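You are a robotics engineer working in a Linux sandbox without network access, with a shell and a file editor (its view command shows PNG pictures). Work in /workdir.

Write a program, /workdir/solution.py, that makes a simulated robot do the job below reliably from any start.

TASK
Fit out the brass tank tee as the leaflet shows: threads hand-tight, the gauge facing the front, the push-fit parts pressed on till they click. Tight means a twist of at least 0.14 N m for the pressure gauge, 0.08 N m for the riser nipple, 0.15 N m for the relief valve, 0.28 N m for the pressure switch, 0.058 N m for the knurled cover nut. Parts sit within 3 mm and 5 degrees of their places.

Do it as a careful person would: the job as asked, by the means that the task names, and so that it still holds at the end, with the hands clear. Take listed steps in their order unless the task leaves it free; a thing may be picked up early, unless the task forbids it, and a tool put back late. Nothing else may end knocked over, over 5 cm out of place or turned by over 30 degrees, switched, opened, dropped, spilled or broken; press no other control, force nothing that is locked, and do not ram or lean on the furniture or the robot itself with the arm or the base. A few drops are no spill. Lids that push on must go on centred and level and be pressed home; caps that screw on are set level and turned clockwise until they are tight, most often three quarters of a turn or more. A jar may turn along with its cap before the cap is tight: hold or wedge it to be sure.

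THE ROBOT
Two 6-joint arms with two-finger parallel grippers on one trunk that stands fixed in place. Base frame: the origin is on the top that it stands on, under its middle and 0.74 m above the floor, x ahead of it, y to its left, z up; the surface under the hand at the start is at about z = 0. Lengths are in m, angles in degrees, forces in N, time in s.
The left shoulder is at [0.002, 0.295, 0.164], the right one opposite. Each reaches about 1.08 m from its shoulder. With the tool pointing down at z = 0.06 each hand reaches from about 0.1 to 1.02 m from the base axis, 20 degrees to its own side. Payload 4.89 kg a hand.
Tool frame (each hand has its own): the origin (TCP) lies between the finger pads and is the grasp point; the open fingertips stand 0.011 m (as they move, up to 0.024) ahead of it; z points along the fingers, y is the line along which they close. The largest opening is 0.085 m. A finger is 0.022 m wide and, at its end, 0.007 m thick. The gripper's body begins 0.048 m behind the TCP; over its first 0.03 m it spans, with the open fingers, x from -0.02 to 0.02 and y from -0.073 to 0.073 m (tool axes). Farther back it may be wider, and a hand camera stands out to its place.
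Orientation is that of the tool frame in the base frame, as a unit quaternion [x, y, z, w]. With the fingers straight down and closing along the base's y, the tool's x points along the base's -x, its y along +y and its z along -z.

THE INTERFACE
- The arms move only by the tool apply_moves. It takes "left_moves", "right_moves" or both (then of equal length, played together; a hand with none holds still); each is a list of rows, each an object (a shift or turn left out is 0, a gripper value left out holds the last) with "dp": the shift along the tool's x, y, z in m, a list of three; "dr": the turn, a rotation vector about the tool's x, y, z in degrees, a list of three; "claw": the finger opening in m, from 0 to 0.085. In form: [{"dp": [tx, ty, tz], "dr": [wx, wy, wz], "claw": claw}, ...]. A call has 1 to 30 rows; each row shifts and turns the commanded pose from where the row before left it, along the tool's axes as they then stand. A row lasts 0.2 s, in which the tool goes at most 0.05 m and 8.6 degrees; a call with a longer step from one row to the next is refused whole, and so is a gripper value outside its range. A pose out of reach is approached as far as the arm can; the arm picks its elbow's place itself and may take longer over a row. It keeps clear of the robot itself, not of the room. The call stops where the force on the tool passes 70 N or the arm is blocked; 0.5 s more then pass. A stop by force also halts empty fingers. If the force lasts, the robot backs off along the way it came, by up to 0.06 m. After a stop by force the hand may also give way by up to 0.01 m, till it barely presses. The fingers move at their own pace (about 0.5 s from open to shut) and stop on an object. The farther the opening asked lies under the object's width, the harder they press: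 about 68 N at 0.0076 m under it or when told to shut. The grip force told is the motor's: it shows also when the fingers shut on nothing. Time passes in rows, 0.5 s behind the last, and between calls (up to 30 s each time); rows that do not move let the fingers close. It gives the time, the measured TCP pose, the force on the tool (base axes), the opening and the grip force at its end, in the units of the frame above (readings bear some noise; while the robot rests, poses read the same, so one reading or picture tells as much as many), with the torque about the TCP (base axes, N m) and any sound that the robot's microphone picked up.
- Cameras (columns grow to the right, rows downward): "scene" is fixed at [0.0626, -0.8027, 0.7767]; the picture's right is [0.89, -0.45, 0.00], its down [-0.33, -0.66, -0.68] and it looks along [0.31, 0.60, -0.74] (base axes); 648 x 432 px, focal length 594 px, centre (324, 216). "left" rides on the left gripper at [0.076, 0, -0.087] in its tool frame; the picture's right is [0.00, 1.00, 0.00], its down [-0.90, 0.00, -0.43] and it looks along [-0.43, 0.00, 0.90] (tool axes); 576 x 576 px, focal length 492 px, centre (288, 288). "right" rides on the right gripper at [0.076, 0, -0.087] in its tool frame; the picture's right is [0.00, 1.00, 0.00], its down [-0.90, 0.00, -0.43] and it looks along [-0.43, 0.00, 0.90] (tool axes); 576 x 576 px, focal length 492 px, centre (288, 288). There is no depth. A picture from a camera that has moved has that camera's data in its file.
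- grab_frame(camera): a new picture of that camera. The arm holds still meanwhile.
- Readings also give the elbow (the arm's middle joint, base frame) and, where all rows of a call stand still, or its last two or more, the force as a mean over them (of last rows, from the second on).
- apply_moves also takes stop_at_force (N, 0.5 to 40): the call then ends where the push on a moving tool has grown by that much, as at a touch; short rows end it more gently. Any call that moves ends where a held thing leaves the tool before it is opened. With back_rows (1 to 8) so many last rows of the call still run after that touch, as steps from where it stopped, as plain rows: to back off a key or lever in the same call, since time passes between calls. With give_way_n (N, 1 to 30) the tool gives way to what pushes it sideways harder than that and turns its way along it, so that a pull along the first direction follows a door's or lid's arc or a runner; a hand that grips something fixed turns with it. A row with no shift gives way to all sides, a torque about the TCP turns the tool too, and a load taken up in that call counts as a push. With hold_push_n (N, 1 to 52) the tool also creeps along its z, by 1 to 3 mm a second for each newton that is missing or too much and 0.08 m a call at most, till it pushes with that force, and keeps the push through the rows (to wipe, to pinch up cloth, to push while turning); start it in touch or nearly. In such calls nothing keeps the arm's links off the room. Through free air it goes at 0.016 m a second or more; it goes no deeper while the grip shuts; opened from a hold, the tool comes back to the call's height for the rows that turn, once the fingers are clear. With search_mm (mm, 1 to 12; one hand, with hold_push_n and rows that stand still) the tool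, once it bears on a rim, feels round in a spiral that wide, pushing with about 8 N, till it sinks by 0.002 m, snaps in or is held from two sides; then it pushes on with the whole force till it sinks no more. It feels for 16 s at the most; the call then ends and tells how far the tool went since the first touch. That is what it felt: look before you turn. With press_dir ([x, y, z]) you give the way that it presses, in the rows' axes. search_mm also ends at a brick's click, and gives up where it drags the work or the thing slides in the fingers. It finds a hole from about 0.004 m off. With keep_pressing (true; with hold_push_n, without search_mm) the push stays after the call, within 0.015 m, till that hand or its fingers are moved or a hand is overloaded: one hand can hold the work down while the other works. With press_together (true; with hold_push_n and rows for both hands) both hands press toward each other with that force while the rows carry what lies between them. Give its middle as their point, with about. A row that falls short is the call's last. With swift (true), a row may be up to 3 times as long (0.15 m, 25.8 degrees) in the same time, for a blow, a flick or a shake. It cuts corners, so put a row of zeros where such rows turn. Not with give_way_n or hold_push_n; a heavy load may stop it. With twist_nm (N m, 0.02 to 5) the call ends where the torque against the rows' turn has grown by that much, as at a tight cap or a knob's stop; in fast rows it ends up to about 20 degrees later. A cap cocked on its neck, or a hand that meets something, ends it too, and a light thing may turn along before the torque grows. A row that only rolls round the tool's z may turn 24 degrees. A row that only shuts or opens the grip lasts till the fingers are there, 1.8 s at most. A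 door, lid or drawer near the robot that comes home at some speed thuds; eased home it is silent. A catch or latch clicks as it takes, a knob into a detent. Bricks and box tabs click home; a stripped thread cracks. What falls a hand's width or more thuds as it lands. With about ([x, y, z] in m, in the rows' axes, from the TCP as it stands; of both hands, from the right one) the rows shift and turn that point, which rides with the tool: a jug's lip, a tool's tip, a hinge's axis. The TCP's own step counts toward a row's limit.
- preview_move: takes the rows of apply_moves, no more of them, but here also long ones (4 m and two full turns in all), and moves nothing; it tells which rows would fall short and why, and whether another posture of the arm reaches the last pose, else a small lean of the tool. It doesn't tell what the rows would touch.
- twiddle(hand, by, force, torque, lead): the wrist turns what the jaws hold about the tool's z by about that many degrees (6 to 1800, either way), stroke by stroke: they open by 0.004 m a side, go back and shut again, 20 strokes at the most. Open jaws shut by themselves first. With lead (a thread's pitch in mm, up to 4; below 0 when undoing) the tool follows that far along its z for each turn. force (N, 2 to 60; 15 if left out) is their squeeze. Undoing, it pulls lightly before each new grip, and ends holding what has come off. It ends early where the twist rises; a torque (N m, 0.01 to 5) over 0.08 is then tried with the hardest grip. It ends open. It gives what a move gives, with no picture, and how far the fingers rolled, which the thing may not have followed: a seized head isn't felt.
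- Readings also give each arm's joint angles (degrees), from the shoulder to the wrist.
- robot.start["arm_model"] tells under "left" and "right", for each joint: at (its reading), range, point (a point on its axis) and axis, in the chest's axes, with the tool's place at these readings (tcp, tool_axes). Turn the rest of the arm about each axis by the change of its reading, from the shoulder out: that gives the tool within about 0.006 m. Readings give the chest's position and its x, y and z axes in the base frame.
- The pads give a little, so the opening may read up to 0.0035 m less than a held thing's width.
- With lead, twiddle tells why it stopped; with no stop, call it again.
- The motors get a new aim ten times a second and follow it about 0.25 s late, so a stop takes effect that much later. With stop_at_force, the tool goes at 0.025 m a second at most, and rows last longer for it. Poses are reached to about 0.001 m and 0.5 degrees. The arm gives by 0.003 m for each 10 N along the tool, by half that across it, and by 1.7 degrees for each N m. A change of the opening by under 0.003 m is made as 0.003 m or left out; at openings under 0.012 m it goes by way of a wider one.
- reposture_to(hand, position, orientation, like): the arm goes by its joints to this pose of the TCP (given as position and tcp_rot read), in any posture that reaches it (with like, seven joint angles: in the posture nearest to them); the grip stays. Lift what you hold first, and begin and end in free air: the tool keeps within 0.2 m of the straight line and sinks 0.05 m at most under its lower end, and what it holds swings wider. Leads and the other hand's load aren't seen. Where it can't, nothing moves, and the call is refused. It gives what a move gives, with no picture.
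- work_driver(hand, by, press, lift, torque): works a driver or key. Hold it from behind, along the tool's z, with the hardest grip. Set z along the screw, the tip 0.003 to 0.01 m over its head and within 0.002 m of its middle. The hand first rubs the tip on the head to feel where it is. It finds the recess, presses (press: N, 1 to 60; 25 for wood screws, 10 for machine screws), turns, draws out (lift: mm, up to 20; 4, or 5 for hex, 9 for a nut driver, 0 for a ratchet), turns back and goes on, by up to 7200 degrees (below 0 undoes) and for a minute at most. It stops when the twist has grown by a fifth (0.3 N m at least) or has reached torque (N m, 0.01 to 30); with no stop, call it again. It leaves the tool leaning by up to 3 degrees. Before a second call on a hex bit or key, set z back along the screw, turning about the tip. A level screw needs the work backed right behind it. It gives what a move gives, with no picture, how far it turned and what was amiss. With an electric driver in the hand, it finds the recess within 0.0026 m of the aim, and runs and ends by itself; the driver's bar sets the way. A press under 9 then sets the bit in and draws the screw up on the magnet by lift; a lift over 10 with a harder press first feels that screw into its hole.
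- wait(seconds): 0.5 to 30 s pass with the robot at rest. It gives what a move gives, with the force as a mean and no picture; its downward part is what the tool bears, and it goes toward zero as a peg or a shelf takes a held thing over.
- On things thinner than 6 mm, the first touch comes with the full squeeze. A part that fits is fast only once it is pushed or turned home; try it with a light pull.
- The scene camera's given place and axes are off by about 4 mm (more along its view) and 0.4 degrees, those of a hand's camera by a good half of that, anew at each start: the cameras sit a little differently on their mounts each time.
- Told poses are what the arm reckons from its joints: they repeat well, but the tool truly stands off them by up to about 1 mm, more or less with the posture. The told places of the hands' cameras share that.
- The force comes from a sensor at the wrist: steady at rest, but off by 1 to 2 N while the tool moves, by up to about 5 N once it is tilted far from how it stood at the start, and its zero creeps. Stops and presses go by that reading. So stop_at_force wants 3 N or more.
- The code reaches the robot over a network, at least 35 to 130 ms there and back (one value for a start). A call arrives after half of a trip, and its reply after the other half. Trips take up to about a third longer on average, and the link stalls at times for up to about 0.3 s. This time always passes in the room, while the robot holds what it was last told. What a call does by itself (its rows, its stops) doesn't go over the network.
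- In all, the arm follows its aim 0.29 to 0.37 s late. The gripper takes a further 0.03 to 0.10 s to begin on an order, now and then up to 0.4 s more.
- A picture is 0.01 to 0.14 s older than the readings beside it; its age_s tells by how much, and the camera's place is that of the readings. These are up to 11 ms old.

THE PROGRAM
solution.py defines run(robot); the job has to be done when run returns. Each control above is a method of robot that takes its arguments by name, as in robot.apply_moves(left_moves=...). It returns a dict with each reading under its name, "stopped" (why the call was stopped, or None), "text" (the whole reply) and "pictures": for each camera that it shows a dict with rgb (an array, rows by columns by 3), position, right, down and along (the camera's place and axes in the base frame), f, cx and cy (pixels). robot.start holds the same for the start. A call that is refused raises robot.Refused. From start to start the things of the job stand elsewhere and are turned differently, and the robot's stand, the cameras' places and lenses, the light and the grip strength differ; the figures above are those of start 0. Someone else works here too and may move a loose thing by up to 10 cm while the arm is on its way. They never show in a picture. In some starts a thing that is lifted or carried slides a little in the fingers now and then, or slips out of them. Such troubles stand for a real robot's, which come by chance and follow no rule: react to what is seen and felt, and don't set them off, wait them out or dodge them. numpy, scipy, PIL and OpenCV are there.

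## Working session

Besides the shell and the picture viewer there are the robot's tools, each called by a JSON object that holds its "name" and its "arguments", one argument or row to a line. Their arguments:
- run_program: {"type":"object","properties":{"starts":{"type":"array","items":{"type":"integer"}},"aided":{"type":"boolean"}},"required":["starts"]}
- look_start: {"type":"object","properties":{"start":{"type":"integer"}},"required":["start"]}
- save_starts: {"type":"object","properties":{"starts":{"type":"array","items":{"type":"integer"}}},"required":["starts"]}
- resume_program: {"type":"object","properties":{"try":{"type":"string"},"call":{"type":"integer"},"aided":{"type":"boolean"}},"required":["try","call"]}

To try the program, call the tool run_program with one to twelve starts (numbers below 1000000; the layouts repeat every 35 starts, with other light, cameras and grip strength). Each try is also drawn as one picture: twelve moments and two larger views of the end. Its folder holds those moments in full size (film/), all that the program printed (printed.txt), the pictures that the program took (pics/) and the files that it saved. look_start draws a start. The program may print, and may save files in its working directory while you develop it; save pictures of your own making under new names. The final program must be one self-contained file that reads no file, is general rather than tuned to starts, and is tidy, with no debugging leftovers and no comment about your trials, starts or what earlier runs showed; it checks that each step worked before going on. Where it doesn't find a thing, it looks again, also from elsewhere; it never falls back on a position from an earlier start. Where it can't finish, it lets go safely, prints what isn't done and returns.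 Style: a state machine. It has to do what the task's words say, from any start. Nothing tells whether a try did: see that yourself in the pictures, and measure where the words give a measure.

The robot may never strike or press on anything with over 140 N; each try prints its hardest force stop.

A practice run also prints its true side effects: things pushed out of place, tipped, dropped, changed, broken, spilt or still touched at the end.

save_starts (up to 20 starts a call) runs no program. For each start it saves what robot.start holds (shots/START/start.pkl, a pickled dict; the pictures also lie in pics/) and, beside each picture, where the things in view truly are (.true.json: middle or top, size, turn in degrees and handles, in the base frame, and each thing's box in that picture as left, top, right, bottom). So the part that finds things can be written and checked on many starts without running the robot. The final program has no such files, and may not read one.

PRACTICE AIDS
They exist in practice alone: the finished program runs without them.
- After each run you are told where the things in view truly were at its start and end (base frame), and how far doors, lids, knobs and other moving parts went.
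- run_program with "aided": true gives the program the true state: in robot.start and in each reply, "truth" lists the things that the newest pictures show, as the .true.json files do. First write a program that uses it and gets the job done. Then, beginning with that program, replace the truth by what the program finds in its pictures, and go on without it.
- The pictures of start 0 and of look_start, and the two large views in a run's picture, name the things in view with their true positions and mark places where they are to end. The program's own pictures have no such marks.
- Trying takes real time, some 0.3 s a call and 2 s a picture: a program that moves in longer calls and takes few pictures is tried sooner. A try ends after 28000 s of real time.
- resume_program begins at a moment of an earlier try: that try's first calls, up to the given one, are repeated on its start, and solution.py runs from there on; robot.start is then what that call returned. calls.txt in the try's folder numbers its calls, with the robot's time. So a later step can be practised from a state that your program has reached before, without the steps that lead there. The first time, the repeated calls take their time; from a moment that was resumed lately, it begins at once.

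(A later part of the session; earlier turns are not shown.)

```bash
cd /workdir; cat src/a_geom.py src/b_parts.py src/c_arm.py
```

```text
from collections import Counter
from contextlib import suppress
from dataclasses import dataclass
from functools import cache, cached_property
from itertools import chain, islice, product
from operator import itemgetter

import cv2
import numpy as np
from scipy.spatial import ConvexHull, KDTree
from scipy.spatial.transform import Rotation


# ---------------------------------------------------------------- poses and solids

X, Y, Z = np.eye(3)
DOWN = np.diag([-1.0, 1.0, -1.0, 1.0])
CUBE = np.array(list(product((-1, 1), repeat=3)))
NEIGHBOURS = np.array(list(product((0, -1, 1), repeat=3)))
BEARINGS = np.array([(np.sqrt(1 - z * z) * np.cos(2.4 * k), np.sqrt(1 - z * z) * np.sin(2.4 * k), z) for k, z in enumerate(np.linspace(-1, 1, 200))])
RING = np.array([(np.cos(a), np.sin(a), end) for a in np.radians(range(0, 360, 15)) for end in (-1, 1)])


class Setback(Exception):
    """A step did not work; the state machine decides what to try next."""


def shift(x=0.0, y=0.0, z=0.0):
    pose = np.eye(4)
    pose[:3, 3] = x, y, z
    return pose


def turn(axis, degrees):
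    pose = np.eye(4)
    pose[:3, :3] = cv2.Rodrigues(np.radians(degrees) * np.asarray(axis, float))[0]
    return pose


def inverse(pose):
    return np.linalg.inv(pose)


def apply(pose, points):
    return np.asarray(points) @ pose[:3, :3].T + pose[:3, 3]


def unit(vectors):
    return vectors / np.maximum(np.linalg.norm(vectors, axis=-1, keepdims=True), 1e-12)


def rotation_vector(pose):
    return Rotation.from_matrix(pose[:3, :3]).as_rotvec(degrees=True)


def nudge(step):
    """A shift by step[:3] and a turn by step[3:] degrees."""
    return shift(*step[:3]) @ turn(step[3:], 1)


def deviation(pose, other):
    """The step that takes one pose to the other, in the axes of the first."""
    way = inverse(pose) @ other
    return np.r_[way[:3, 3], rotation_vector(way)]


def heading(pose):
    """Turn of a pose about the vertical, in degrees."""
    return np.degrees(np.arctan2(-pose[0, 1], pose[1, 1]))


def wrap(degrees, period=360.0):
    return (degrees + period / 2) % period - period / 2


def between(start, end, stride, sweep):
    """Poses along the straight way from start (left out) to end."""
    way, spin = end[:3, 3] - start[:3, 3], rotation_vector(inverse(start) @ end)
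    count = max(1, int(np.ceil(max(np.linalg.norm(way) / stride, np.linalg.norm(spin) / sweep))))
    return np.array([shift(*way * k) @ start @ turn(spin, k) for k in np.arange(1, count + 1) / count])


@dataclass(frozen=True)
class Solid:
    """A box, or a cylinder about its own z. Only sharp solids give edges to fit."""
    colour: str
    round: bool
    pose: np.ndarray
    half: np.ndarray
    sharp: bool = True


def block(colour, xs, ys, zs, sharp=True):
    """A box from its spans in mm; a single number is a centred length."""
    spans = np.array([s if isinstance(s, tuple) else (-s / 2, s / 2) for s in (xs, ys, zs)]) / 1000
    return Solid(colour, False, shift(*spans.mean(1)), np.ptp(spans, axis=1) / 2, sharp)


def drum(colour, width, span, axis='z', at=(0, 0, 0), sharp=True):
    """A cylinder from its diameter and its span along an axis, in mm."""
    lying = {'x': turn(Y, 90), 'y': turn(X, -90), 'z': np.eye(4)}[axis]
    pose = shift(*np.divide(at, 1000)) @ lying @ shift(z=sum(span) / 2000)
    return Solid(colour, True, pose, np.array([width, width, span[1] - span[0]]) / 2000, sharp)


class Shape:
    """Solids in one frame, with distance and line-of-sight queries.

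    It is looked for by its colour. A sided shape is a round body with something at its side.
    """

    def __init__(self, solids, colour=None, sided=False):
        self.solids = list(solids)
        self.colour, self.sided = colour or self.solids[0].colour, sided
        self.inward = np.array([inverse(s.pose) for s in self.solids])
        self.half = np.array([s.half for s in self.solids])
        self.round = np.array([s.round for s in self.solids])
        self.plain = self.round.all() and np.allclose(self.inward[:, :2, 2:], 0)

    def placed(self, pose):
        return [Solid(s.colour, s.round, pose @ s.pose, s.half, s.sharp) for s in self.solids]

    def local(self, points):
        return points @ self.inward[:, :3, :3].transpose(0, 2, 1) + self.inward[:, None, :3, 3]

    def distances(self, points):
        """Signed distance from every solid (rows) to every point (columns)."""
        local = np.abs(self.local(points))
        local[self.round, :, :2] = np.linalg.norm(local[self.round, :, :2], axis=2, keepdims=True) * [1, 0]
        beyond = local - self.half[:, None]
        return np.linalg.norm(np.maximum(beyond, 0), axis=2) + np.minimum(beyond.max(2), 0)

    def hits(self, eye, rays, shrink=0.0):
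        """Where each ray enters each solid, in ray lengths; inf where it misses."""
        start = self.local(eye[None])
        way = rays @ self.inward[:, :3, :3].transpose(0, 2, 1) + 1e-12
        half = np.maximum(self.half - shrink, 1e-6)[:, None]
        enter, leave = (-np.sign(way) * half - start) / way, (np.sign(way) * half - start) / way
        start, way, radius = start[self.round, :, :2], way[self.round, :, :2], half[self.round, :, 0]
        a, b, c = (way ** 2).sum(2), (start * way).sum(2), (start ** 2).sum(2) - radius ** 2
        square = b * b - a * c
        root = np.where(square > 0, np.sqrt(np.abs(square)), -1.0)
        enter[self.round, :, 0], leave[self.round, :, 0] = (-b - root) / a, (-b + root) / a
        enter, leave = enter.max(2), leave.min(2)
        return np.where((enter < leave) & (leave > 0), enter, np.inf)

    def in_sight(self, eye, points, shrink=0.0004):
        return self.hits(eye, points - eye, shrink).min(0) > 1

    def outline(self, eye, spacing):
        """Points and directions along the edges and silhouettes that are in sight from eye."""
        points, ways = [], []
        for solid, seen_from in zip(self.solids, self.local(eye[None])[:, 0]):
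            if not solid.sharp:
                continue
            half = solid.half
            if solid.round:
                angle = np.linspace(0, 2 * np.pi, max(12, int(2 * np.pi * half[0] / spacing)), endpoint=False)
                rim = np.c_[np.cos(angle), np.sin(angle), 0 * angle]
                pieces = [(rim * half + end * half * Z, np.cross(Z, rim)) for end in (-1, 1)]
                spread = np.arccos(min(1.0, half[0] / max(np.hypot(*seen_from[:2]), 1e-9)))
                flanks = np.arctan2(seen_from[1], seen_from[0]) + np.array([-spread, spread])
                lines = [(np.cos(a) * X + np.sin(a) * Y, 2) for a in flanks]
            else:
                pieces = []
                lines = [(np.roll([0, a, b], k), k) for k in range(3) for a, b in product((-1, 1), repeat=2)]
            for middle, k in lines:
                count = int(2 * half[k] / spacing)
                spots = (2 * np.arange(count)[:, None] + 1 - count) / max(count, 1) * np.eye(3)[k]
                pieces.append(((middle + spots) * half, np.tile(np.eye(3)[k], (count, 1))))
            points += [apply(solid.pose, p) for p, _ in pieces]
            ways += [w @ solid.pose[:3, :3].T for _, w in pieces]
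        points, ways = np.concatenate(points), np.concatenate(ways)
        seen = self.in_sight(eye, points)
        return points[seen], ways[seen]

    @cache
    def skin(self, spacing):
        """Points all over the outer surface, with their normals and the index of their solid."""
        points, normals, owners = [], [], []
        for index, solid in enumerate(self.solids):
            ticks = [np.linspace(-1, 1, 2 * max(1, round(2 * h / spacing)) + 1)[1::2] for h in solid.half]
            for k, end in product(range(3), (-1.0, 1.0)):
                face = np.array(list(product(*ticks[:k], [end], *ticks[k + 1:])))
                normal = np.tile(end * np.eye(3)[k], (len(face), 1))
                if solid.round and k < 2:
                    normal = unit(face * [1, 1, 0])
                    face = normal + face * Z
                keep = (np.hypot(*face[:, :2].T) < 1.001) | (not solid.round)
                points.append(apply(solid.pose, face[keep] * solid.half))
                normals.append(normal[keep] @ solid.pose[:3, :3].T)
                owners += [index] * keep.sum()
        points, normals = np.concatenate(points), np.concatenate(normals)
        outer = self.distances(points + 0.0002 * normals).min(0) > 0
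        return points[outer], normals[outer], np.array(owners)[outer]

    @cached_property
    def middle(self):
        return self.skin(self.size / 20)[0].mean(0)

    @cached_property
    def size(self):
        return np.linalg.norm(np.ptp(self.corners, axis=0))

    @cached_property
    def corners(self):
        return np.concatenate([apply(s.pose, s.half * (RING if s.round else CUBE)) for s in self.solids])

    @cached_property
    def rests(self):
        """The poses in which it can stand or lie on a flat top at the origin, upright first."""
        planes = ConvexHull(self.corners).equations
        heights = -planes @ np.r_[self.middle, 1]
        feet = self.middle + heights[:, None] * planes[:, :3]
        steady = (feet @ planes[:, :3].T + planes[:, 3]).max(1) < 0.0002
        rests = [np.eye(4)]
        for plane in planes[steady][np.argsort(heights[steady])]:
            up = -plane[:3]
            if all(abs(up[2] - rest[2, 2]) > 0.2 if self.plain else up @ rest[2, :3] < 0.9 for rest in rests):
                tip = turn(Y, -np.degrees(np.arccos(np.clip(up[2], -1, 1)))) @ turn(Z, -np.degrees(np.arctan2(up[1], up[0])))
                rests.append(shift(z=-plane[3]) @ tip)
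        return rests

    @cached_property
    def looks(self):
        """For each colour: points of the surface, their normals, and how fully they show from each of the BEARINGS."""
        points, normals, owners = self.skin(self.size / 12)
        colours = np.array([solid.colour for solid in self.solids])[owners]
        eyes = self.middle + 4 * self.size * BEARINGS
        shown = np.maximum(BEARINGS @ normals.T, 0) * [self.in_sight(eye, points) for eye in eyes]
        return {str(c): (points[colours == c], normals[colours == c], shown[:, colours == c]) for c in np.unique(colours)}


# ---------------------------------------------------------------- what the kit looks like (mm)

def lathe(axis, at, start, *sections):
    """Drums end to end from start; each section is (colour, diameter, where it ends)."""
    starts = [start] + [end for _, _, end in sections]
    return [drum(colour, width, (begin, end), axis, at) for begin, (colour, width, end) in zip(starts, sections)]


def screws(top, *places):
    return [drum('grey', 7.3, (top - 1, top + 0.5), at=(x, y, 0)) for x, y in places]


def port(y, bore, boss):
    return lathe('z', (0, y, 0), 55, ('brass', boss, 79.7), ('dark', bore, 79.8))


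def clamp(y):
    return [drum('grey', 38.6, (y - 9.7, y + 9.7), 'y', (0, 0, 47.3)), block('grey', 64.5, (y - 9.7, y + 9.7), (46, 53.2))]


SHAPES = {
    'tee': Shape([
        block('wood', 90, 382, (0, 15.3)), *screws(15.3, *product((-30, 30), (-175.8, 175.8))),
        drum('brass', 32.6, (-170, 170), 'y', (0, 0, 49.8)), *clamp(82.9), *clamp(-85.9),
        drum('brass', 44, (160, 180), 'y', (0, 0, 49), sharp=False), drum('brass', 38, (-180, -160), 'y', (0, 0, 49), sharp=False),
        *port(125, 15.8, 23.6), *port(40, 15.8, 23.6), *port(-45, 23.4, 31.2), drum('brass', 29, (55, 77), at=(0, -125, 0), sharp=False),
        *lathe('z', (0, -125, 0), 77, ('copper', 22, 107), ('shade', 19.5, 107.1))], 'brass'),
    'left rack': Shape([block('wood', 250, 70, (0, 37.5)), *screws(37.5, (-116, 26), (116, -26))]),
    'right rack': Shape([block('wood', 220, 90, (0, 37.5)), *screws(37.5, (-101, 36), (101, -36))]),
    'leaflet': Shape([
        *Shape([block('grey', (0, 1), 421, (0, 316))]).placed(shift(-0.0955) @ turn(Y, 29)),
        block('grey', (-20, 96), 400, (0, 130), sharp=False)]),
    'gauge': Shape([
        *lathe('x', (0, 0, 48.9), -16.1, ('dial', 49.5, -16), ('dark', 55, -9.2), ('grey', 53.7, 7.2), ('grey', 49.3, 11.5)),
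        drum('brass', 15, (9, 23), sharp=False), drum('brass', 13, (0, 9))], 'grey'),
    'nipple': Shape(lathe('z', (0, 0, 0), 0, ('brass', 13.2, 101.3), ('shade', 8.1, 101.4))),
    'relief': Shape([
        drum('brass', 21, (0, 9)), drum('brass', 29, (9, 22.4), sharp=False),
        *lathe('z', (0, 0, 0), 22.4, ('brass', 26.6, 52.7), ('brass', 26.3, 73.6), ('red', 22.4, 75.5)),
        *lathe('x', (0, 0, 36.8), -21.4, ('shade', 16.5, -21.3), ('brass', 22.7, 0))], sided=True),
    'switch': Shape([
        block('grey', 56.5, 84, (17.3, 23.6)), block('dark', 44.5, 74.8, (23.6, 40.6)), block('grey', 29.6, 50, (40.6, 49.2)),
        drum('grey', 20, (0, 17.3)), *lathe('z', (0, 0, 0), 49.2, ('dark', 15.4, 69), ('grey', 16.8, 71), ('grey', 4.9, 87.5))]),
    'cover': Shape([block('drab', 56, 86, (0, 52)), drum('shade', 7, (51.6, 52.1)), block('drab', 48, 78, (-0.1, 0.4))]),
    'nut': Shape(lathe('z', (0, 0, 0), 0, ('brass', 15.5, 13.6), ('brass', 11.7, 16))),
    'valve': Shape([
        *lathe('z', (0, 0, 0), -0.1, ('shade', 24.5, 0), ('grey', 30.9, 5), ('brass', 34.8, 27.2), ('brass', 34.8, 54.8), ('brass', 34.8, 77),
               ('blue', 30.9, 82), ('shade', 24.5, 82.1)),
        drum('brass', 12, (-29.4, 0), 'x', (0, 0, 41)), block('red', (-33.5, -29.4), 45.5, (35.5, 46.5))], 'brass', sided=True),
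    'pipe': Shape(lathe('z', (0, 0, 0), 0, ('blue', 21.9, 109.5), ('shade', 16.9, 109.6))),
    'cap': Shape(lathe('z', (0, 0, 0), 0, ('grey', 31.2, 4.5), ('brass', 34.6, 26.7), ('brass', 30.7, 29.4), ('brass', 27.8, 30.8)), 'brass'),
}
# For each rack: the colour that gives it away, and where the feet of its parts stand in it.
RACKS = {
    'left rack': ('red', {'gauge': shift(-0.08, 0, 0.029), 'nipple': shift(0, 0, 0.006), 'relief': shift(0.08, 0, 0.029)}),
    'right rack': ('blue', {'switch': shift(-0.0502, 0, 0.02), 'pipe': shift(0.0645, 0, 0.006)}),
}
BENCH = np.array([(-0.35, -0.68), (0.49, 0.68)])  # its corners, from the tee


@dataclass(frozen=True)
class Handle:
    """A place where a part can be gripped."""
    height: float     # over its foot
    width: float      # between the pads
    jaws: tuple = ()  # headings of the tool that meet its flats; empty where it is round
    corner: tuple = ()  # for a grip from foot to top: where it lies in x and y

    def grip(self, yaw, lean, back=0.0):
        frame = shift(*self.corner, self.height) @ turn(Y, 90 * bool(self.corner)) if self.corner else shift(z=self.height)
        return frame @ grasp(0, yaw, lean, back)


@dataclass(frozen=True)
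class Step:
    """How one part is held and fitted. Its frame stands at its foot, turned as it is to end."""
    part: str
    title: str
    joint: str          # 'thread', 'push' or 'slip'
    base: str           # what it goes onto
    seat: tuple         # its foot when home, in the frame of the base
    repeat: int         # the turn after which it looks the same; 0 for any
    hold: float         # height of the TCP over its foot while it is fitted
    handles: tuple      # the first is the one it is fitted by
    twist: float = 0.0  # the torque to turn it to, well over the least that counts as tight
    pitch: float = 0.0  # how far its thread draws it down in a turn
    turns: int = 3      # from the start of its thread till it is tight

    @property
    def width(self):
        return self.handles[0].width

    @property
    def jaws(self):
        return self.handles[0].jaws


FLATS, EDGES, HEXAGON, DODECAGON = (90, 270), (0, 180), tuple(range(0, 360, 60)), tuple(range(15, 360, 30))
STEPS = [
    Step('gauge', 'pressure gauge', 'thread', 'tee', (0, 0.125, 0.072), 360, 0.061,
         (Handle(0.052, 0.0228, FLATS), Handle(0.049, 0.054, EDGES)), 0.32, 0.0014),
    Step('nipple', 'riser nipple', 'thread', 'tee', (0, 0.04, 0.072), 0, 0.088,
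         tuple(Handle(height, 0.0133) for height in (0.075, 0.03, 0.092, 0.01)), 0.17, 0.0014),
    Step('relief', 'relief valve', 'thread', 'tee', (0, -0.045, 0.072), 360, 0.079,
         (Handle(0.063, 0.0248, HEXAGON), Handle(0.063, 0.028, FLATS)), 0.33, 0.0018),
    Step('switch', 'pressure switch', 'thread', 'tee', (0, 0.04, 0.164), 180, 0.0515,
         (Handle(0.033, 0.046, FLATS), Handle(0.04, 0.046, FLATS), Handle(0.04, 0.075, EDGES), Handle(0.061, 0.0155)), 0.48, 0.0014),
    Step('cover', 'switch cover', 'slip', 'switch', (0, 0, 0.028), 180, 0.045, (Handle(0.03, 0.056, FLATS), Handle(0.05, 0.056, FLATS), Handle(0.06, 0.056, FLATS),
          *(Handle(0.026, 0.052, FLATS, corner) for corner in product((-0.018, 0.018), (-0.033, 0.033))))),
    Step('nut', 'knurled cover nut', 'thread', 'switch', (0, 0, 0.08), 0, 0.028, (Handle(0.008, 0.0153),), 0.12, 0.0009, 6),
    Step('valve', 'ball valve', 'push', 'tee', (0, -0.125, 0.083), 360, 0.076,
         (Handle(0.066, 0.034, DODECAGON), Handle(0.017, 0.034, DODECAGON))),
    Step('pipe', 'blue pipe', 'push', 'valve', (0, 0, 0.057), 0, 0.098, tuple(Handle(height, 0.022) for height in (0.085, 0.03, 0.1, 0.01))),
    Step('cap', 'end cap', 'push', 'pipe', (0, 0, 0.085), 0, 0.027, (Handle(0.016, 0.034),)),
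]


# ---------------------------------------------------------------- the arms

CAMERA_MOUNT = np.array([[0, -0.9023, -0.4312, 0.076], [1, 0, 0, 0], [0, -0.4312, 0.9023, -0.087], [0, 0, 0, 1]])
JOINT_RANGE = np.array([[-165, -90, 8, -60, -75, -171], [165, 105, 159, 265, 75, 171]])


def fingertip(opening):
    """How far the fingertips stand ahead of the TCP."""
    return 0.024 - 0.013 * (opening / 0.085) ** 2.6


def gripper_balls(opening):
    """Balls (x, y, z, radius) that fill the gripper and its camera, in the tool frame."""
    tip, side = fingertip(opening), opening / 2
    finger = [(x, side + 0.0038, tip - z, 0.0042) for x in (-0.007, 0.007) for z in (0.004, 0.012)]
    finger += [(x, side + 0.006, tip - 0.001, 0.0012) for x in (-0.01, 0.01)]
    finger += [(x, side + 0.007, tip - z, 0.0075) for x in (-0.005, 0.005) for z in (0.021, 0.033)]
    finger += [(0, side + 0.012, tip - 0.046, 0.014), (0, side / 2 + 0.034, -0.046, 0.016), (0, side / 2 + 0.034, -0.07, 0.02)]
    body = [(0, 0, -0.074, 0.028), (0, 0, -0.1, 0.042), (0, 0, -0.135, 0.042), (0.05, 0, -0.12, 0.022), (0.082, 0, -0.103, 0.028)]
    return np.array(finger + [(x, -y, z, r) for x, y, z, r in finger] + body)


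def knuckle_line(opening):
    """Points along the inner links of the fingers, which close in ahead of the pads on what reaches deep between them."""
    link = np.linspace((0, 0.0132, -0.077), (0, opening / 2 + 0.0075, fingertip(opening) - 0.0445), 12)
    return np.concatenate([link * [1, side, 1] + x * X for side in (-1, 1) for x in (-0.014, 0, 0.014)])


class Arm:
    """Closed-form kinematics in the elbow-up posture.

    The joints are pan, shoulder, elbow, wrist pitch, sideways lean and roll, in degrees.
    """

    # Per link: radius and number of balls; column, shoulder, upper arm, elbow, forearm, three wrist links.
    LINKS = [(0.066, 4), (0.062, 4), (0.052, 8), (0.06, 4), (0.042, 10), (0.044, 5), (0.044, 4), (0.044, 5)]

    def __init__(self, model, chest):
        point, axis = np.array(model['point']), np.array(model['axis'])
        self.foot = point[0] + chest
        self.side = axis[0, 2]
        across = (point - point[0]) @ axis[1]
        flat = point - np.outer(across, axis[1])
        self.shoulder_offset, self.elbow_offset, self.wrist_offset = across[[1, 3, 5]]
        self.upper, self.fore = np.linalg.norm(flat[3] - flat[1]), np.linalg.norm(flat[4] - flat[3])
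        self.wrist = abs((point[6] - point[5]) @ axis[5])
        self.tool = abs((model['tcp'] - point[5]) @ axis[6])
        self.radii = np.concatenate([[radius] * count for radius, count in self.LINKS])
        self.link = np.repeat(np.arange(len(self.LINKS)), [count for _, count in self.LINKS])

    def joints(self, reading):
        pan, shoulder, _, elbow, pitch, lean, roll = reading
        return np.array([self.side * pan, shoulder, elbow, pitch, self.side * (90 - lean), self.side * roll])

    def reading(self, joints):
        pan, shoulder, elbow, pitch, lean, roll = joints
        return np.array([self.side * pan, shoulder, 0, elbow, pitch, 90 - self.side * lean, self.side * roll])

    def reach(self, joints):
        """How far the wrist stands out ahead of the column; near zero the pan is ill-defined."""
        return np.sin(np.radians(np.cumsum(joints[..., 1:4] * [1, 1, -1] + [0, 0, 90], axis=-1))) @ [self.upper, self.fore, self.wrist]

    def forward(self, joints):
        """Tool poses and the centres of the links' balls for rows of joints."""
        pan, shoulder, elbow, pitch, lean, roll = np.radians(np.atleast_2d(joints)).T[:, :, None]
        out, across = np.cos(pan) * X + np.sin(pan) * Y, np.cos(pan) * Y - np.sin(pan) * X

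        def along(angle):
            return np.sin(angle) * out + np.cos(angle) * Z

        bend = self.foot + self.upper * along(shoulder)
        knuckle = bend + self.fore * along(shoulder + elbow)
        ahead = along(shoulder + elbow - pitch + np.pi / 2)
        z = np.cos(lean) * along(shoulder + elbow - pitch + np.pi) + np.sin(lean) * across
        x = -np.cos(roll) * ahead - np.sin(roll) * np.cross(z, ahead)
        outer, inner, hand = (across * d for d in (self.shoulder_offset, self.elbow_offset, self.wrist_offset))
        centre = knuckle + hand + self.wrist * ahead
        poses = np.tile(np.eye(4), (len(x), 1, 1))
        poses[:, :3] = np.stack([x, np.cross(z, x), z, centre + self.tool * z], axis=2)
        foot = self.foot + 0 * out
        ends = [(foot - 0.12 * Z, foot + 0.045 * Z), (foot + 0.3 * outer, foot + 1.14 * outer),
                ((7 * foot + bend) / 8 + outer, bend + outer), (bend + 0.2 * outer, bend + 1.1 * outer), (bend + inner, knuckle + inner),
                (knuckle - 0.1 * hand, knuckle + hand), (knuckle + hand - 0.015 * ahead, centre + 0.01 * ahead),
                (centre - 0.02 * z, centre + 0.09 * z)]
        return poses, np.concatenate([np.linspace(a, b, n, axis=1) for (a, b), (_, n) in zip(ends, self.LINKS)], axis=1)

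    def solve(self, poses):
        """Joints for each pose; NaN where it is out of reach."""
        poses = np.reshape(poses, (-1, 4, 4))
        x, z = poses[:, :3, 0], poses[:, :3, 2]
        centre = poses[:, :3, 3] - self.tool * z - self.foot
        with np.errstate(invalid='ignore'):
            pan = np.arctan2(centre[:, 1], centre[:, 0]) - np.arcsin(self.wrist_offset / np.hypot(*centre[:, :2].T))
            out, across = np.c_[np.cos(pan), np.sin(pan), 0 * pan], np.c_[-np.sin(pan), np.cos(pan), 0 * pan]
            ahead = unit(np.cross(z, across))
            knuckle = centre - self.wrist * ahead
            reach, height = (knuckle * out).sum(1), knuckle[:, 2]
            elbow = np.arccos((reach ** 2 + height ** 2 - self.upper ** 2 - self.fore ** 2) / (2 * self.upper * self.fore))
        shoulder = np.arctan2(reach, height) - np.arctan2(self.fore * np.sin(elbow), self.upper + self.fore * np.cos(elbow))
        pitch = shoulder + elbow + np.arctan2(ahead[:, 2], (ahead * out).sum(1))
        lean = np.arcsin(np.clip((z * across).sum(1), -1, 1))
        roll = np.arctan2(-(x * np.cross(z, ahead)).sum(1), -(x * ahead).sum(1))
        joints = np.degrees(np.c_[pan, shoulder, elbow, pitch, lean, roll])
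        joints[:, 0] = wrap(joints[:, 0])
        joints[~((joints >= JOINT_RANGE[0]) & (joints <= JOINT_RANGE[1])).all(1)] = np.nan
        return joints
```

```bash
cd /workdir; cat src/d_motion.py src/f_plan.py
```

```text
# ---------------------------------------------------------------- moving

# Kept clear at all times: the bench top, the walls, the shelf, the post, the scene camera and the arms' feet.
ROOM = [
    block('wood', 4000, 4000, (-100, 0)), block('wood', (750, 1500), 4000, 4000), block('wood', 4000, (780, 1500), 4000),
    block('wood', (590, 1500), 4000, (545, 1500)), drum('dark', 110, (0, 90), at=(-10, 0, 0)), block('dark', (-100, 74), 56, (88, 110)),
    *Shape([drum('dark', 46, (0, 750))]).placed(shift(0.01, 0, 0.1) @ turn(Y, -14)), block('dark', (0, 120), (-870, -740), (710, 840)),
    *(drum('dark', 152, (0, 45), at=(60, y, 0)) for y in (-420, 420))]
# Kept clear until the leaflet and the racks have been found.
UNSEEN = {'leaflet': block('grey', (370, 900), 1100, (0, 280)), 'left rack': block('wood', (200, 600), (0, 350), (0, 112)),
          'right rack': block('wood', (200, 600), (-600, -250), (0, 120))}
PARKING = np.array([(pan, lean, slope - lean, slope, 0, roll) for roll, slope, lean, pan in product(
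    (0, 110, -110), (85, 60, 35), (-20, -40, 8), (35, 50, 20, 70, 5, 95, 125, -15, 150, -35))], float)
APPROACH = 0.085  # the straight run of a hand to and from a part
ARMS_GAP, SHOULDER_GAP, LINK_GAP, TRAVEL_GAP, CLOSE_GAP = 0.028, 0.018, 0.008, 0.014, 0.0015


@dataclass(eq=False)
class Thing:
    """Something on the bench."""
    name: str
    shape: Shape
    pose: np.ndarray = None  # where it was last known to stand; kept clear till it is found elsewhere
    sure: bool = False       # whether it is known to be there still
    hold: np.ndarray = None  # its pose in the tool frame while it is held
    fell: np.ndarray = None  # where it left the fingers; it may then lie any way up
    seen: object = None      # the picture in which it was found

    @property
    def skin(self):
        return apply(self.pose, self.shape.skin(self.shape.size / 8)[0])


class Hand:
    """One arm with its gripper and camera. It keeps track of the commanded pose."""

    def __init__(self, cell, name):
        self.cell, self.name = cell, name
        self.arm = Arm(cell.robot.start['arm_model'][name], np.array(cell.robot.start['chest position']))
        self.pose = self.measured
        self.load = None
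        self.mount = np.eye(4)  # how its camera truly sits, against how it is told to
        self.clicked = False

    def reading(self, key):
        return self.cell.reply[f'{self.name}_{key}']

    @property
    def measured(self):
        pose = shift(*self.reading('position'))
        pose[:3, :3] = Rotation.from_quat(self.reading('tcp_rot')).as_matrix()
        return pose

    @property
    def joints(self):
        return self.arm.joints(self.reading('joint angles'))

    @property
    def opening(self):
        return min(self.reading('grip_width'), 0.085)

    @property
    def other(self):
        return next(hand for hand in self.cell.hands if hand is not self)

    def balls(self, joints, opening=None, hold=None):
        """Centres and radii of the balls of links, gripper and load, in this order."""
        tool = gripper_balls(self.opening if opening is None else opening)
        if hold is not None:
            shape, pose = hold
            points = apply(pose, shape.skin(0.012)[0])
            tool = np.r_[tool, np.c_[points, np.full(len(points), 0.003)]]
        poses, links = self.arm.forward(joints)
        carried = tool[:, :3] @ poses[:, :3, :3].transpose(0, 2, 1) + poses[:, None, :3, 3]
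        return np.concatenate([links, carried], axis=1), np.r_[self.arm.radii, tool[:, 3]]

    def room(self, joints, gap, opening=None, hold=None, without=(), alone=False, arms_gap=ARMS_GAP):
        """Spare clearance beyond the shoulder at each row of joints. With alone, the other arm is taken to make way."""
        joints = np.atleast_2d(joints)
        spare = np.full(len(joints), -1.0)
        valid = ~np.isnan(joints).any(1)
        if not valid.any():
            return spare
        centres, radii = self.balls(joints[valid], opening, hold)
        link = np.r_[self.arm.link, np.full(len(radii) - len(self.arm.link), 8)]
        padded = radii + np.where(link < 8, LINK_GAP, gap)
        moving, outer, inner = link > 0, link >= 5, link <= 2
        # From other things the forearm needs a wider berth, also beyond the wrist.
        berth = np.r_[(padded + 0.024 * (link == 4))[link > 1], 0.05]
        overhang = np.einsum('k,nkj->nj', [-0.23, 1.23], centres[:, link == 4][:, [0, -1]])
        things = self.cell.obstacles(*without).distances(np.concatenate([centres[:, link > 1], overhang[:, None]], axis=1).reshape(-1, 3))
        gaps = [things.min(0).reshape(len(centres), -1) - berth, self.arm.reach(joints[valid, None]) - 0.11]
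        others, other_radii = self.other.balls(self.other.joints)
        count = (self.other.arm.link == 0).sum() if alone else len(other_radii)
        pairs = [(moving, radii + arms_gap, others[:, :count], other_radii[:count]), (outer, padded + 0.012, centres[:, inner], radii[inner]),
                 (link == 8, padded + 0.01, centres[:, link == 4], radii[link == 4])]
        for mine, my_radii, theirs, their_radii in pairs:
            apart = np.linalg.norm(centres[:, mine, None] - theirs[:, None], axis=3)
            gaps.append((apart - their_radii).min(2) - my_radii[mine])
        spare[valid] = np.concatenate(gaps, axis=1).min(1)
        return spare

    def can_pan(self, joints):
        """Whether the shoulder housing clears everything on the way round to these joints."""
        links = self.arm.forward(np.linspace(self.joints, joints, 30))[1][:, self.arm.link == 1]
        spare = self.cell.obstacles().distances(links.reshape(-1, 3)).min(0).reshape(30, -1).min(1)
        return spare.min() >= min(Arm.LINKS[1][0] + SHOULDER_GAP, spare[0] - 0.001)

    def send(self, rows, **options):
        reply = self.cell.call('apply_moves', **{f'{self.name}_moves': rows}, **options)
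        stopped = reply['stopped'] or ''
        self.clicked |= 'heard: snap' in reply['text']
        self.cell.jolted |= 'blocked' in stopped or 'passed its limit' in stopped
        if self.load and ('left the tool' in stopped or self.opening < 0.004):
            thing, self.load, self.pose = self.load, None, self.measured
            thing.sure, thing.hold, thing.fell = False, None, self.pose[:3, 3]
            self.cell.jolted |= self.cell.over_tee(thing.fell)
            raise Setback(f'the {thing.name} slipped out of the fingers')
        return reply['stopped']

    def follow(self, poses, **options):
        """Run through poses, one a row. Returns why it was stopped, or None."""
        for first in range(0, len(poses), 28):
            rows = []
            for pose in poses[first:first + 28]:
                step = inverse(self.pose) @ pose
                rows.append({'dp': step[:3, 3].tolist(), 'dr': rotation_vector(step).tolist()})
                self.pose = pose
            stopped = self.send(rows + [{}] * (not options), **options)
            error = deviation(self.pose, self.measured)
            astray = np.linalg.norm(error[:3]) > 0.003 or np.linalg.norm(error[3:]) > 1.5
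            if astray and 'out of reach' in self.cell.reply['text']:
                stopped = stopped or 'out of reach'
            if stopped or 'hold_push_n' in options:
                self.pose = self.measured
            elif not options:
                self.pose = self.pose @ nudge(error * (1.0 if astray else 0.3))
            if stopped:
                return stopped
        return None

    def line(self, pose, stride=0.03, sweep=6.0, **options):
        return self.follow(between(self.pose, pose, stride, sweep), **options)

    def grip(self, opening):
        self.send([{'claw': float(np.clip(opening, 0, 0.085))}])

    def swing(self, *stations):
        """Rows of joints through the stations, spaced to suit the rows of a move."""
        path = []
        for start, end in zip(stations, stations[1:]):
            if np.abs(end - start).max() < 0.2:
                continue
            poses = self.arm.forward(np.linspace(start, end, 13))[0]
            stride = np.linalg.norm(np.diff(poses[:, :3, 3], axis=0), axis=1).max()
            sweep = Rotation.from_matrix(poses[:-1, :3, :3].transpose(0, 2, 1) @ poses[1:, :3, :3]).magnitude().max()
            count = int(12 * max(stride / 0.035, np.degrees(sweep) / 7.5)) + 1
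            path.append(np.linspace(start, end, count + 1)[1:])
        return path

    def raised(self, joints, height):
        pose = self.arm.forward(joints)[0][0]
        lifted = self.arm.solve(shift(z=max(0.0, height - pose[2, 3])) @ pose)[0]
        return joints if np.isnan(lifted).any() else lifted

    def route(self, goal, **leeway):
        """Legs of a free way to the goal joints: direct, over the top, or where detours grown from both ends meet."""
        ends, hold = np.array([self.joints, goal]), self.load and (self.load.shape, self.load.hold)
        at_ends = self.room(ends, TRAVEL_GAP, hold=hold, **leeway) - 0.001
        if at_ends[1] < -0.03 or not self.can_pan(goal):
            return None

        def free(*stations):
            path = np.concatenate([stations[:1], *self.swing(*stations)])
            least = np.minimum(0, (at_ends + 0.0005 * np.abs(path[:, None] - ends).max(2)).min(1))
            return (self.room(path, TRAVEL_GAP, hold=hold, **leeway) >= least).all() and all(map(self.can_pan, stations))

        trees, dice = [[[end]] for end in ends], self.cell.dice
        for height in (0.0, 0.2, 0.28, 0.36, 0.44):
            out, back = ([end, self.raised(end, height)] for end in ends)
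            if free(*out, *back[::-1]):
                return self.swing(*out, *back[::-1])
            for tree, branch in zip(trees, (out, back)):
                tree += [branch] * bool(free(*branch))
        for side in (0, 1) * 150:
            branch = trees[side][dice.integers(len(trees[side]))]
            step = dice.normal(size=6) * [20, 15, 18, 12, 8, 30]
            branch = [*branch, np.clip(branch[-1] + step + np.eye(6)[3] * step[1:3].sum(), *JOINT_RANGE)]
            if free(*branch[-2:]):
                trees[side].append(branch)
                meeting = min(trees[1 - side], key=lambda other: np.linalg.norm((other[-1] - branch[-1])[:3]))
                if free(branch[-1], meeting[-1]):
                    return self.swing(*(meeting + branch[::-1] if side else branch + meeting[::-1]))
        return None

    @property
    def parking(self):
        places = PARKING * [-self.arm.side, 1, 1, 1, 1, 1]
        return places[self.room(places, TRAVEL_GAP) > 0]

    def unfold(self):
        """Bring an arm that stands in another posture into the elbow-up one."""
        for joints in islice(filter(self.can_pan, self.parking), 30):
            if self.arm.reach(self.joints) > 0.06 and self.joints[2] > 3 and abs(self.joints[4]) < 88:
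                return
            pose = self.arm.forward(joints)[0][0]
            with suppress(Setback):
                self.cell.call('reposture_to', hand=self.name, position=pose[:3, 3].tolist(), like=self.arm.reading(joints).tolist(),
                               orientation=Rotation.from_matrix(pose[:3, :3]).as_quat().tolist())
                self.pose = self.measured

    def park(self, places=None):
        for goal in islice(filter(self.can_pan, self.parking if places is None else places), 8):
            legs = self.route(goal)
            if legs is not None:
                return self.run(legs)

    def make_way(self, spots, radii):
        """Park this arm clear of the balls that the other one needs."""
        def spare(joints):
            centres, own = self.balls(joints)
            apart, nearest = KDTree(spots).query(centres, 6)
            return ((apart - radii[nearest]).min(2) - own)[:, (self.arm.link == 0).sum():].min(1)

        now = spare(self.joints)[0]
        if now < 0.05:
            places = self.parking
            gains = np.minimum(spare(places), 0.08) - now - np.linspace(0.002, 0.012, len(places))
            self.park(places[np.argsort(-gains)[:(gains > 0).sum()]])

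    def run(self, legs):
        for leg in legs:
            poses = self.arm.forward(leg)[0]
            stopped = self.follow(np.r_[between(self.pose, poses[0], 0.045, 8.0), poses[1:]])
            if not stopped and np.linalg.norm(self.pose[:3, 3] - poses[-1, :3, 3]) > 0.003:
                stopped = self.line(poses[-1])
            if stopped:
                self.unfold()
                raise Setback(f'the {self.name} arm did not get there: {stopped}')

    def travel(self, pose, then=(), sight=np.empty((0, 3))):
        """Go to a pose through free air, once the other arm is clear of it, of the poses in then and of a line of sight."""
        joints = self.arm.solve(np.array([pose, *then]))
        if np.isnan(joints[0]).any():
            raise Setback(f'out of reach of the {self.name} arm')
        for arms_gap in (ARMS_GAP, ARMS_GAP / 2):
            legs = self.route(joints[0], alone=True)
            if legs is None:
                break
            centres, radii = self.balls(np.concatenate([joints[~np.isnan(joints[:, 0])], *(leg[::2] for leg in legs)]))
            self.other.make_way(np.r_[centres.reshape(-1, 3), sight], np.r_[np.tile(radii, len(centres)), np.zeros(len(sight))])
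            crowded = self.room(joints, -1, arms_gap=arms_gap) < np.minimum(self.room(joints, -1, alone=True), 0)
            legs = None if crowded.any() else self.route(joints[0], arms_gap=arms_gap)
            if legs is not None:
                return self.run(legs)
            self.park()
        raise Setback(f'no free way for the {self.name} arm')

    def withdraw(self):
        """Draw the hand back along its fingers, as far as the arm reaches."""
        poses = between(self.pose, self.pose @ shift(z=-APPROACH), 0.015, 1)
        self.follow(poses[~np.isnan(self.arm.solve(poses)[:, 0])])


class Cell:
    """The robot, its latest readings and what is known of the bench."""

    def __init__(self, robot):
        self.robot, self.reply = robot, robot.start
        self.dice = np.random.default_rng(0)
        self.things = {name: Thing(name, shape) for name, shape in SHAPES.items()}
        self.hands = [Hand(self, 'left'), Hand(self, 'right')]
        self.jolted = False  # whether something may have knocked the fitted parts
        self.bad_spots = []  # where a part could not be set down

    def call(self, tool, **arguments):
        try:
            self.reply = {**self.reply, **getattr(self.robot, tool)(**arguments)}
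        except self.robot.Refused as refusal:
            raise Setback(f'{tool} was refused: {refusal}') from None
        return self.reply

    def scenery(self, *without):
        """All that is known to stand on the bench."""
        known = [t for t in self.things.values() if t.pose is not None and t.hold is None and t not in without]
        return Shape(ROOM + [solid for thing in known for solid in thing.shape.placed(thing.pose)])

    def over_tee(self, point):
        return (np.abs(apply(inverse(self.things['tee'].pose), point)[:2]) < (0.15, 0.27)).all()

    def obstacles(self, *without):
        unseen = [solid for name, solid in UNSEEN.items() if self.things[name].pose is None]
        return Shape(self.scenery(*without).solids + unseen)


# ---------------------------------------------------------------- choosing grips and places

ROOMY, SNUG = 0.018, 0.008  # how much wider than a part the fingers open, as a rule and in a tight spot
LAST_BIT = shift(z=0.003)  # a part that is set down may settle by this much, where the fingertips meet the bench first


@dataclass
class Plan:
    """Which hand takes a part how, and where to: its seat if final, else a free spot. With no width, shut fingers shove it."""
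    hand: Hand
    grip: np.ndarray
    width: float
    goal: np.ndarray
    final: bool
    opening: float = 0.0  # of the fingers on their way to it


def grasp(height, yaw, lean=0.0, back=0.0):
    """A tool pose in a part's frame: aimed at its axis at a height, leaning about the closing line."""
    return shift(z=height) @ turn(Z, yaw) @ turn(Y, lean) @ DOWN @ shift(z=-back)


def opened(width, margin=ROOMY):
    return width and min(0.085, width + margin)


def enfolds(shape, handle, grip):
    """Whether the open fingers pass round a part, and meet it nowhere but at the handle as they shut."""
    apart = np.array([abs(solid.pose[2, 3] - handle.height) > np.abs(solid.pose[2, :3]) @ solid.half > 0.0005 for solid in shape.solids])
    wide, shut = (shape.distances(apply(tool, balls[:, :3])) - balls[:, 3]
                  for tool, balls in ((grip, gripper_balls(opened(handle.width))), (shift(z=-0.004) @ grip, gripper_balls(handle.width + 0.004))))
    knuckles = shape.distances(apply(shift(z=-0.002) @ grip, knuckle_line(handle.width))).min()
    return wide.min() > 0.001 and (shut[apart] > 0).all() and knuckles > 0.006


def clear_approach(hand, pose, width, thing, margin=ROOMY):
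    """Whether the open hand can come along its fingers to pose, shut to a width there and leave upward."""
    poses = np.array([pose, pose @ shift(z=-0.03), shift(z=0.05) @ pose, pose @ shift(z=-APPROACH), shift(z=APPROACH) @ pose])
    joints = hand.arm.solve(poses)
    if np.isnan(joints).any() or np.ptp(joints, axis=0).max() > 60:
        return False
    return (all(hand.room(rows, CLOSE_GAP, opening, None, [thing], alone=True).min() >= 0
                for rows, opening in ((joints, opened(width, margin)), (joints[0], width))) and hand.can_pan(joints[0]))


def way_in(hand, grip, width, thing):
    """The opening with which a hand gets round a part as it stands; 0 if it does not."""
    return next((opened(width, margin) for margin in (ROOMY, SNUG) if clear_approach(hand, thing.pose @ grip, width, thing, margin)), 0)


def strain(hand, poses):
    """How awkward poses are for an arm: folded, stretched, leaning, rolled near its limit, or close to the other's column."""
    joints = hand.arm.solve(poses).T
    crowding = np.maximum(0, 0.4 - np.linalg.norm(poses[:, :2, 3] - hand.other.arm.foot[:2], axis=1))
    return ((joints[2] - 105) / 35) ** 2 + (joints[5] / 140) ** 4 + (joints[4] / 40) ** 2 + 20 * crowding


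def fitting_plans(cell, step, seat):
    """Grips from above that serve both to pick the upright part and to fit it, best first."""
    thing, handle, found = cell.things[step.part], step.handles[0], []
    for lean in range(-30, 31, 10) if thing.pose[2, 2] > 0.97 else ():
        yaws = np.array(step.jaws or np.arange(0, 360, 15) - heading(thing.pose))
        back = step.hold - handle.height + 0.008 * abs(np.sin(np.radians(lean)))
        grips = np.array([grasp(handle.height, yaw, lean, back) for yaw in yaws])
        for hand in cell.hands if lean == 0 or enfolds(thing.shape, handle, grips[0]) else ():
            spare = hand.room(hand.arm.solve(shift(z=0.012) @ thing.pose @ grips), 0, opened(step.width, SNUG), None, [thing], alone=True)
            for spin in range(0, 360, step.repeat or 45):
                goal = seat @ turn(Z, spin)
                costs = strain(hand, thing.pose @ grips) + 2 * strain(hand, goal @ grips) + abs(lean) / 3 - 200 * np.minimum(spare, 0.017)
                costs += 5 * (step.joint == 'thread') * (hand.arm.solve(goal @ grips)[:, 5] > 140)
                costs += 4 * thing.shape.sided * (np.abs(wrap(yaws)) > 80)  # its side is then hidden from the camera
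                found += [(costs[k], Plan(hand, grips[k], step.width, goal, True), yaws[k]) for k in np.flatnonzero((spare > 0) & (costs < 99))]
    for _, plan, yaw in sorted(found, key=lambda option: option[0]):
        over, plan.opening = shift(z=0.012) @ plan.goal, way_in(plan.hand, plan.grip, step.width, thing)
        if plan.opening and all(clear_approach(plan.hand, over @ grip, step.width, thing) for grip in (plan.grip, grasp(step.hold, yaw))):
            yield plan


def free_spots(cell, thing):
    """Bare places on the bench that an arm reaches with ease, first those that are roomy, near and far from its edges."""
    spots = apply(cell.things['tee'].pose, list(product(np.arange(-0.2, 0.31, 0.05), np.arange(-0.55, 0.56, 0.05), [0.0])))
    space = cell.obstacles(thing).distances(spots + 0.03 * Z)[1:].min(0)
    radius = np.min([np.linalg.norm(spots - hand.arm.foot * [1, 1, 0], axis=1) for hand in cell.hands], axis=0)
    inland = np.abs(apply(inverse(cell.things['tee'].pose), spots)[:, None, :2] - BENCH).min((1, 2))
    worth = np.minimum(space, 0.14) + 0.3 * np.minimum(inland, 0.27) - 0.1 * np.linalg.norm(spots - thing.pose[:3, 3], axis=1)
    worth -= 0.1 * sum(np.linalg.norm(spots - spot, axis=1) < 0.12 for spot in cell.bad_spots)
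    return [spots[k] for k in np.argsort(-worth) if space[k] > 0.085 and 0.3 < radius[k] < 0.6]


def bench_grips(shape, step, rest, next_rest):
    """Grips that point down and clear both the bench and the part in two of its rests: (grip, width), best first."""
    up, found = np.array([rest[2], (LAST_BIT @ next_rest)[2]]), []
    x, y, z, _ = up[int(abs(up[0, 2]) > 0.9)]
    level = np.degrees(np.arctan2(y, x)) + np.array([0, 180]) if abs(z) < 0.9 else range(0, 360, 20)
    for rank, handle in enumerate(step.handles):
        balls = np.r_[gripper_balls(opened(handle.width)), gripper_balls(handle.width)]
        for yaw, lean in product(level if handle.jaws in ((), DODECAGON) else handle.jaws, range(-180, 180, 10)):
            slopes = up[:, :3] @ handle.grip(yaw, lean)[:3, 1:3]
            if slopes[:, 1].max() > -0.4 or np.abs(slopes[:, 0]).max() > 0.6:
                continue
            for back in np.arange(0.002, 0.027, 0.001):
                grip = handle.grip(yaw, lean, back)
                over_bench = apply(grip, balls[:, :3]) @ up[:, :3].T + up[:, 3] - balls[:, 3:]
                if over_bench.min() > CLOSE_GAP + 0.0003 and enfolds(shape, handle, grip):
                    found.append((np.arccos(-slopes[:, 1].clip(-1)) ** 2 @ [2, 1] + 0.3 * rank + 20 * back, grip, handle.width))
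                    break
    return [option[1:] for option in sorted(found, key=lambda option: option[0])]


def moving_plans(cell, step):
    """Grips that bring a part to a free spot: upright if that can be, else on the way to upright, else as it lies."""
    thing, spots = cell.things[step.part], free_spots(cell, cell.things[step.part])[:30]
    upright, *others = sorted(thing.shape.rests, key=lambda rest: -rest[2, 2])
    direct = bench_grips(thing.shape, step, thing.pose, upright)
    halfway = [rest for rest in others if not direct and bench_grips(thing.shape, step, rest, upright)]
    for rest in [upright, *halfway, shift(*-thing.pose[:2, 3]) @ thing.pose]:
        centred = shift(*-apply(rest, thing.shape.middle)[:2]) @ rest
        places = np.array([shift(*spot) @ turn(Z, spin) @ centred for spot in spots for spin in range(0, 360, 30)]).reshape(-1, 4, 4)
        # A part that is left lying has to be within reach of the grip that stands it up.
        sequels = [] if rest is upright else [grip for grip, _ in bench_grips(thing.shape, step, rest, upright)[:2]]
        picks = [(rank / 8 + strain(hand, np.array([thing.pose @ grip]))[0], hand, grip, width)
                 for rank, (grip, width) in enumerate(bench_grips(thing.shape, step, thing.pose, rest)) for hand in cell.hands]
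        for _, hand, grip, width in sorted((pick for pick in picks if pick[0] < 99), key=lambda pick: pick[0]):
            opening = way_in(hand, grip, width, thing)
            if not opening:
                continue
            costs = strain(hand, places @ grip) + np.arange(len(places)) / 120 + cell.dice.random(len(places))
            costs += 3 * np.linalg.norm((places - thing.pose)[:, :3, 3], axis=1)
            for place in places[np.argsort(costs)[:min(60, np.isfinite(costs).sum())]]:
                onward = (clear_approach(either, place @ sequel, width, thing) for either, sequel in product(cell.hands, sequels))
                if clear_approach(hand, LAST_BIT @ place @ grip, width, thing) and (not sequels or any(onward)):
                    yield Plan(hand, grip, width, place, False, opening)
                    break


def shoving_plans(cell, step):
    """Strokes that slide a part out of a tight spot, to where it has more room and is easier to reach."""
    thing = cell.things[step.part]
    grips = bench_grips(thing.shape, step, thing.pose, thing.pose)
    others, skin = cell.obstacles(thing), thing.skin
    middle, (bottom, top), found = skin.mean(0) * [1, 1, 0], np.percentile(skin[:, 2], (0, 100)), []
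    tools = np.array([grasp(0.65 * bottom + 0.35 * top, yaw, lean, fingertip(0)) for yaw in range(0, 360, 15) for lean in range(-45, 46, 15)])
    swept = np.concatenate([gripper_balls(0) - [0, 0, back, 0] for back in (0, 0.02, 0.04)])
    centres = np.array([apply(tool, swept[:, :3]) for tool in tools])
    for way, length in product(RING[::2] * [1, 1, 0], (0.05, 0.1)):
        space = [others.distances(skin + 0.002 * Z + share * length * way)[1:].min() for share in np.linspace(0, 1, 6)]
        if min(space) < min(space[0] - 0.001, 0.005) or not on_bench(cell, middle[None] + (length + 0.05) * way)[0]:
            continue
        ahead = np.where(centres[..., 2] - swept[:, 3] < top, centres @ way + swept[:, 3], 0).max(1)
        stroke, starts = shift(*length * way), tools.copy()
        starts[:, :3, 3] += middle - np.outer(((middle - skin) @ way).max() + ahead + 0.003, way)
        ease = np.nanmin([30, *(strain(hand, (stroke @ shift(*middle) @ grasp(0.04, 0))[None])[0] for hand in cell.hands)])
        ease += 8 * (not any(clear_approach(hand, stroke @ thing.pose @ grip, width, thing, SNUG)
                             for hand, (grip, width) in product(cell.hands, grips[::len(grips) // 7 + 1])))
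        for hand in cell.hands:
            costs = strain(hand, starts) + 2 * ease + 200 * (ahead - min(space[-1], 0.05)) - 5 * starts[:, 2, 2] ** 2
            clear = hand.room(hand.arm.solve(starts), CLOSE_GAP, 0, None, [thing], alone=True) >= 0
            found += [(costs[k], hand, starts[k], stroke) for k in np.flatnonzero(clear)]
    for _, hand, start, stroke in sorted(found, key=lambda option: option[0]):
        if all(clear_approach(hand, pose, 0, thing) for pose in (start, *between(start, stroke @ start, 0.025, 1))):
            yield Plan(hand, inverse(thing.pose) @ start, 0, stroke @ thing.pose, False)
```

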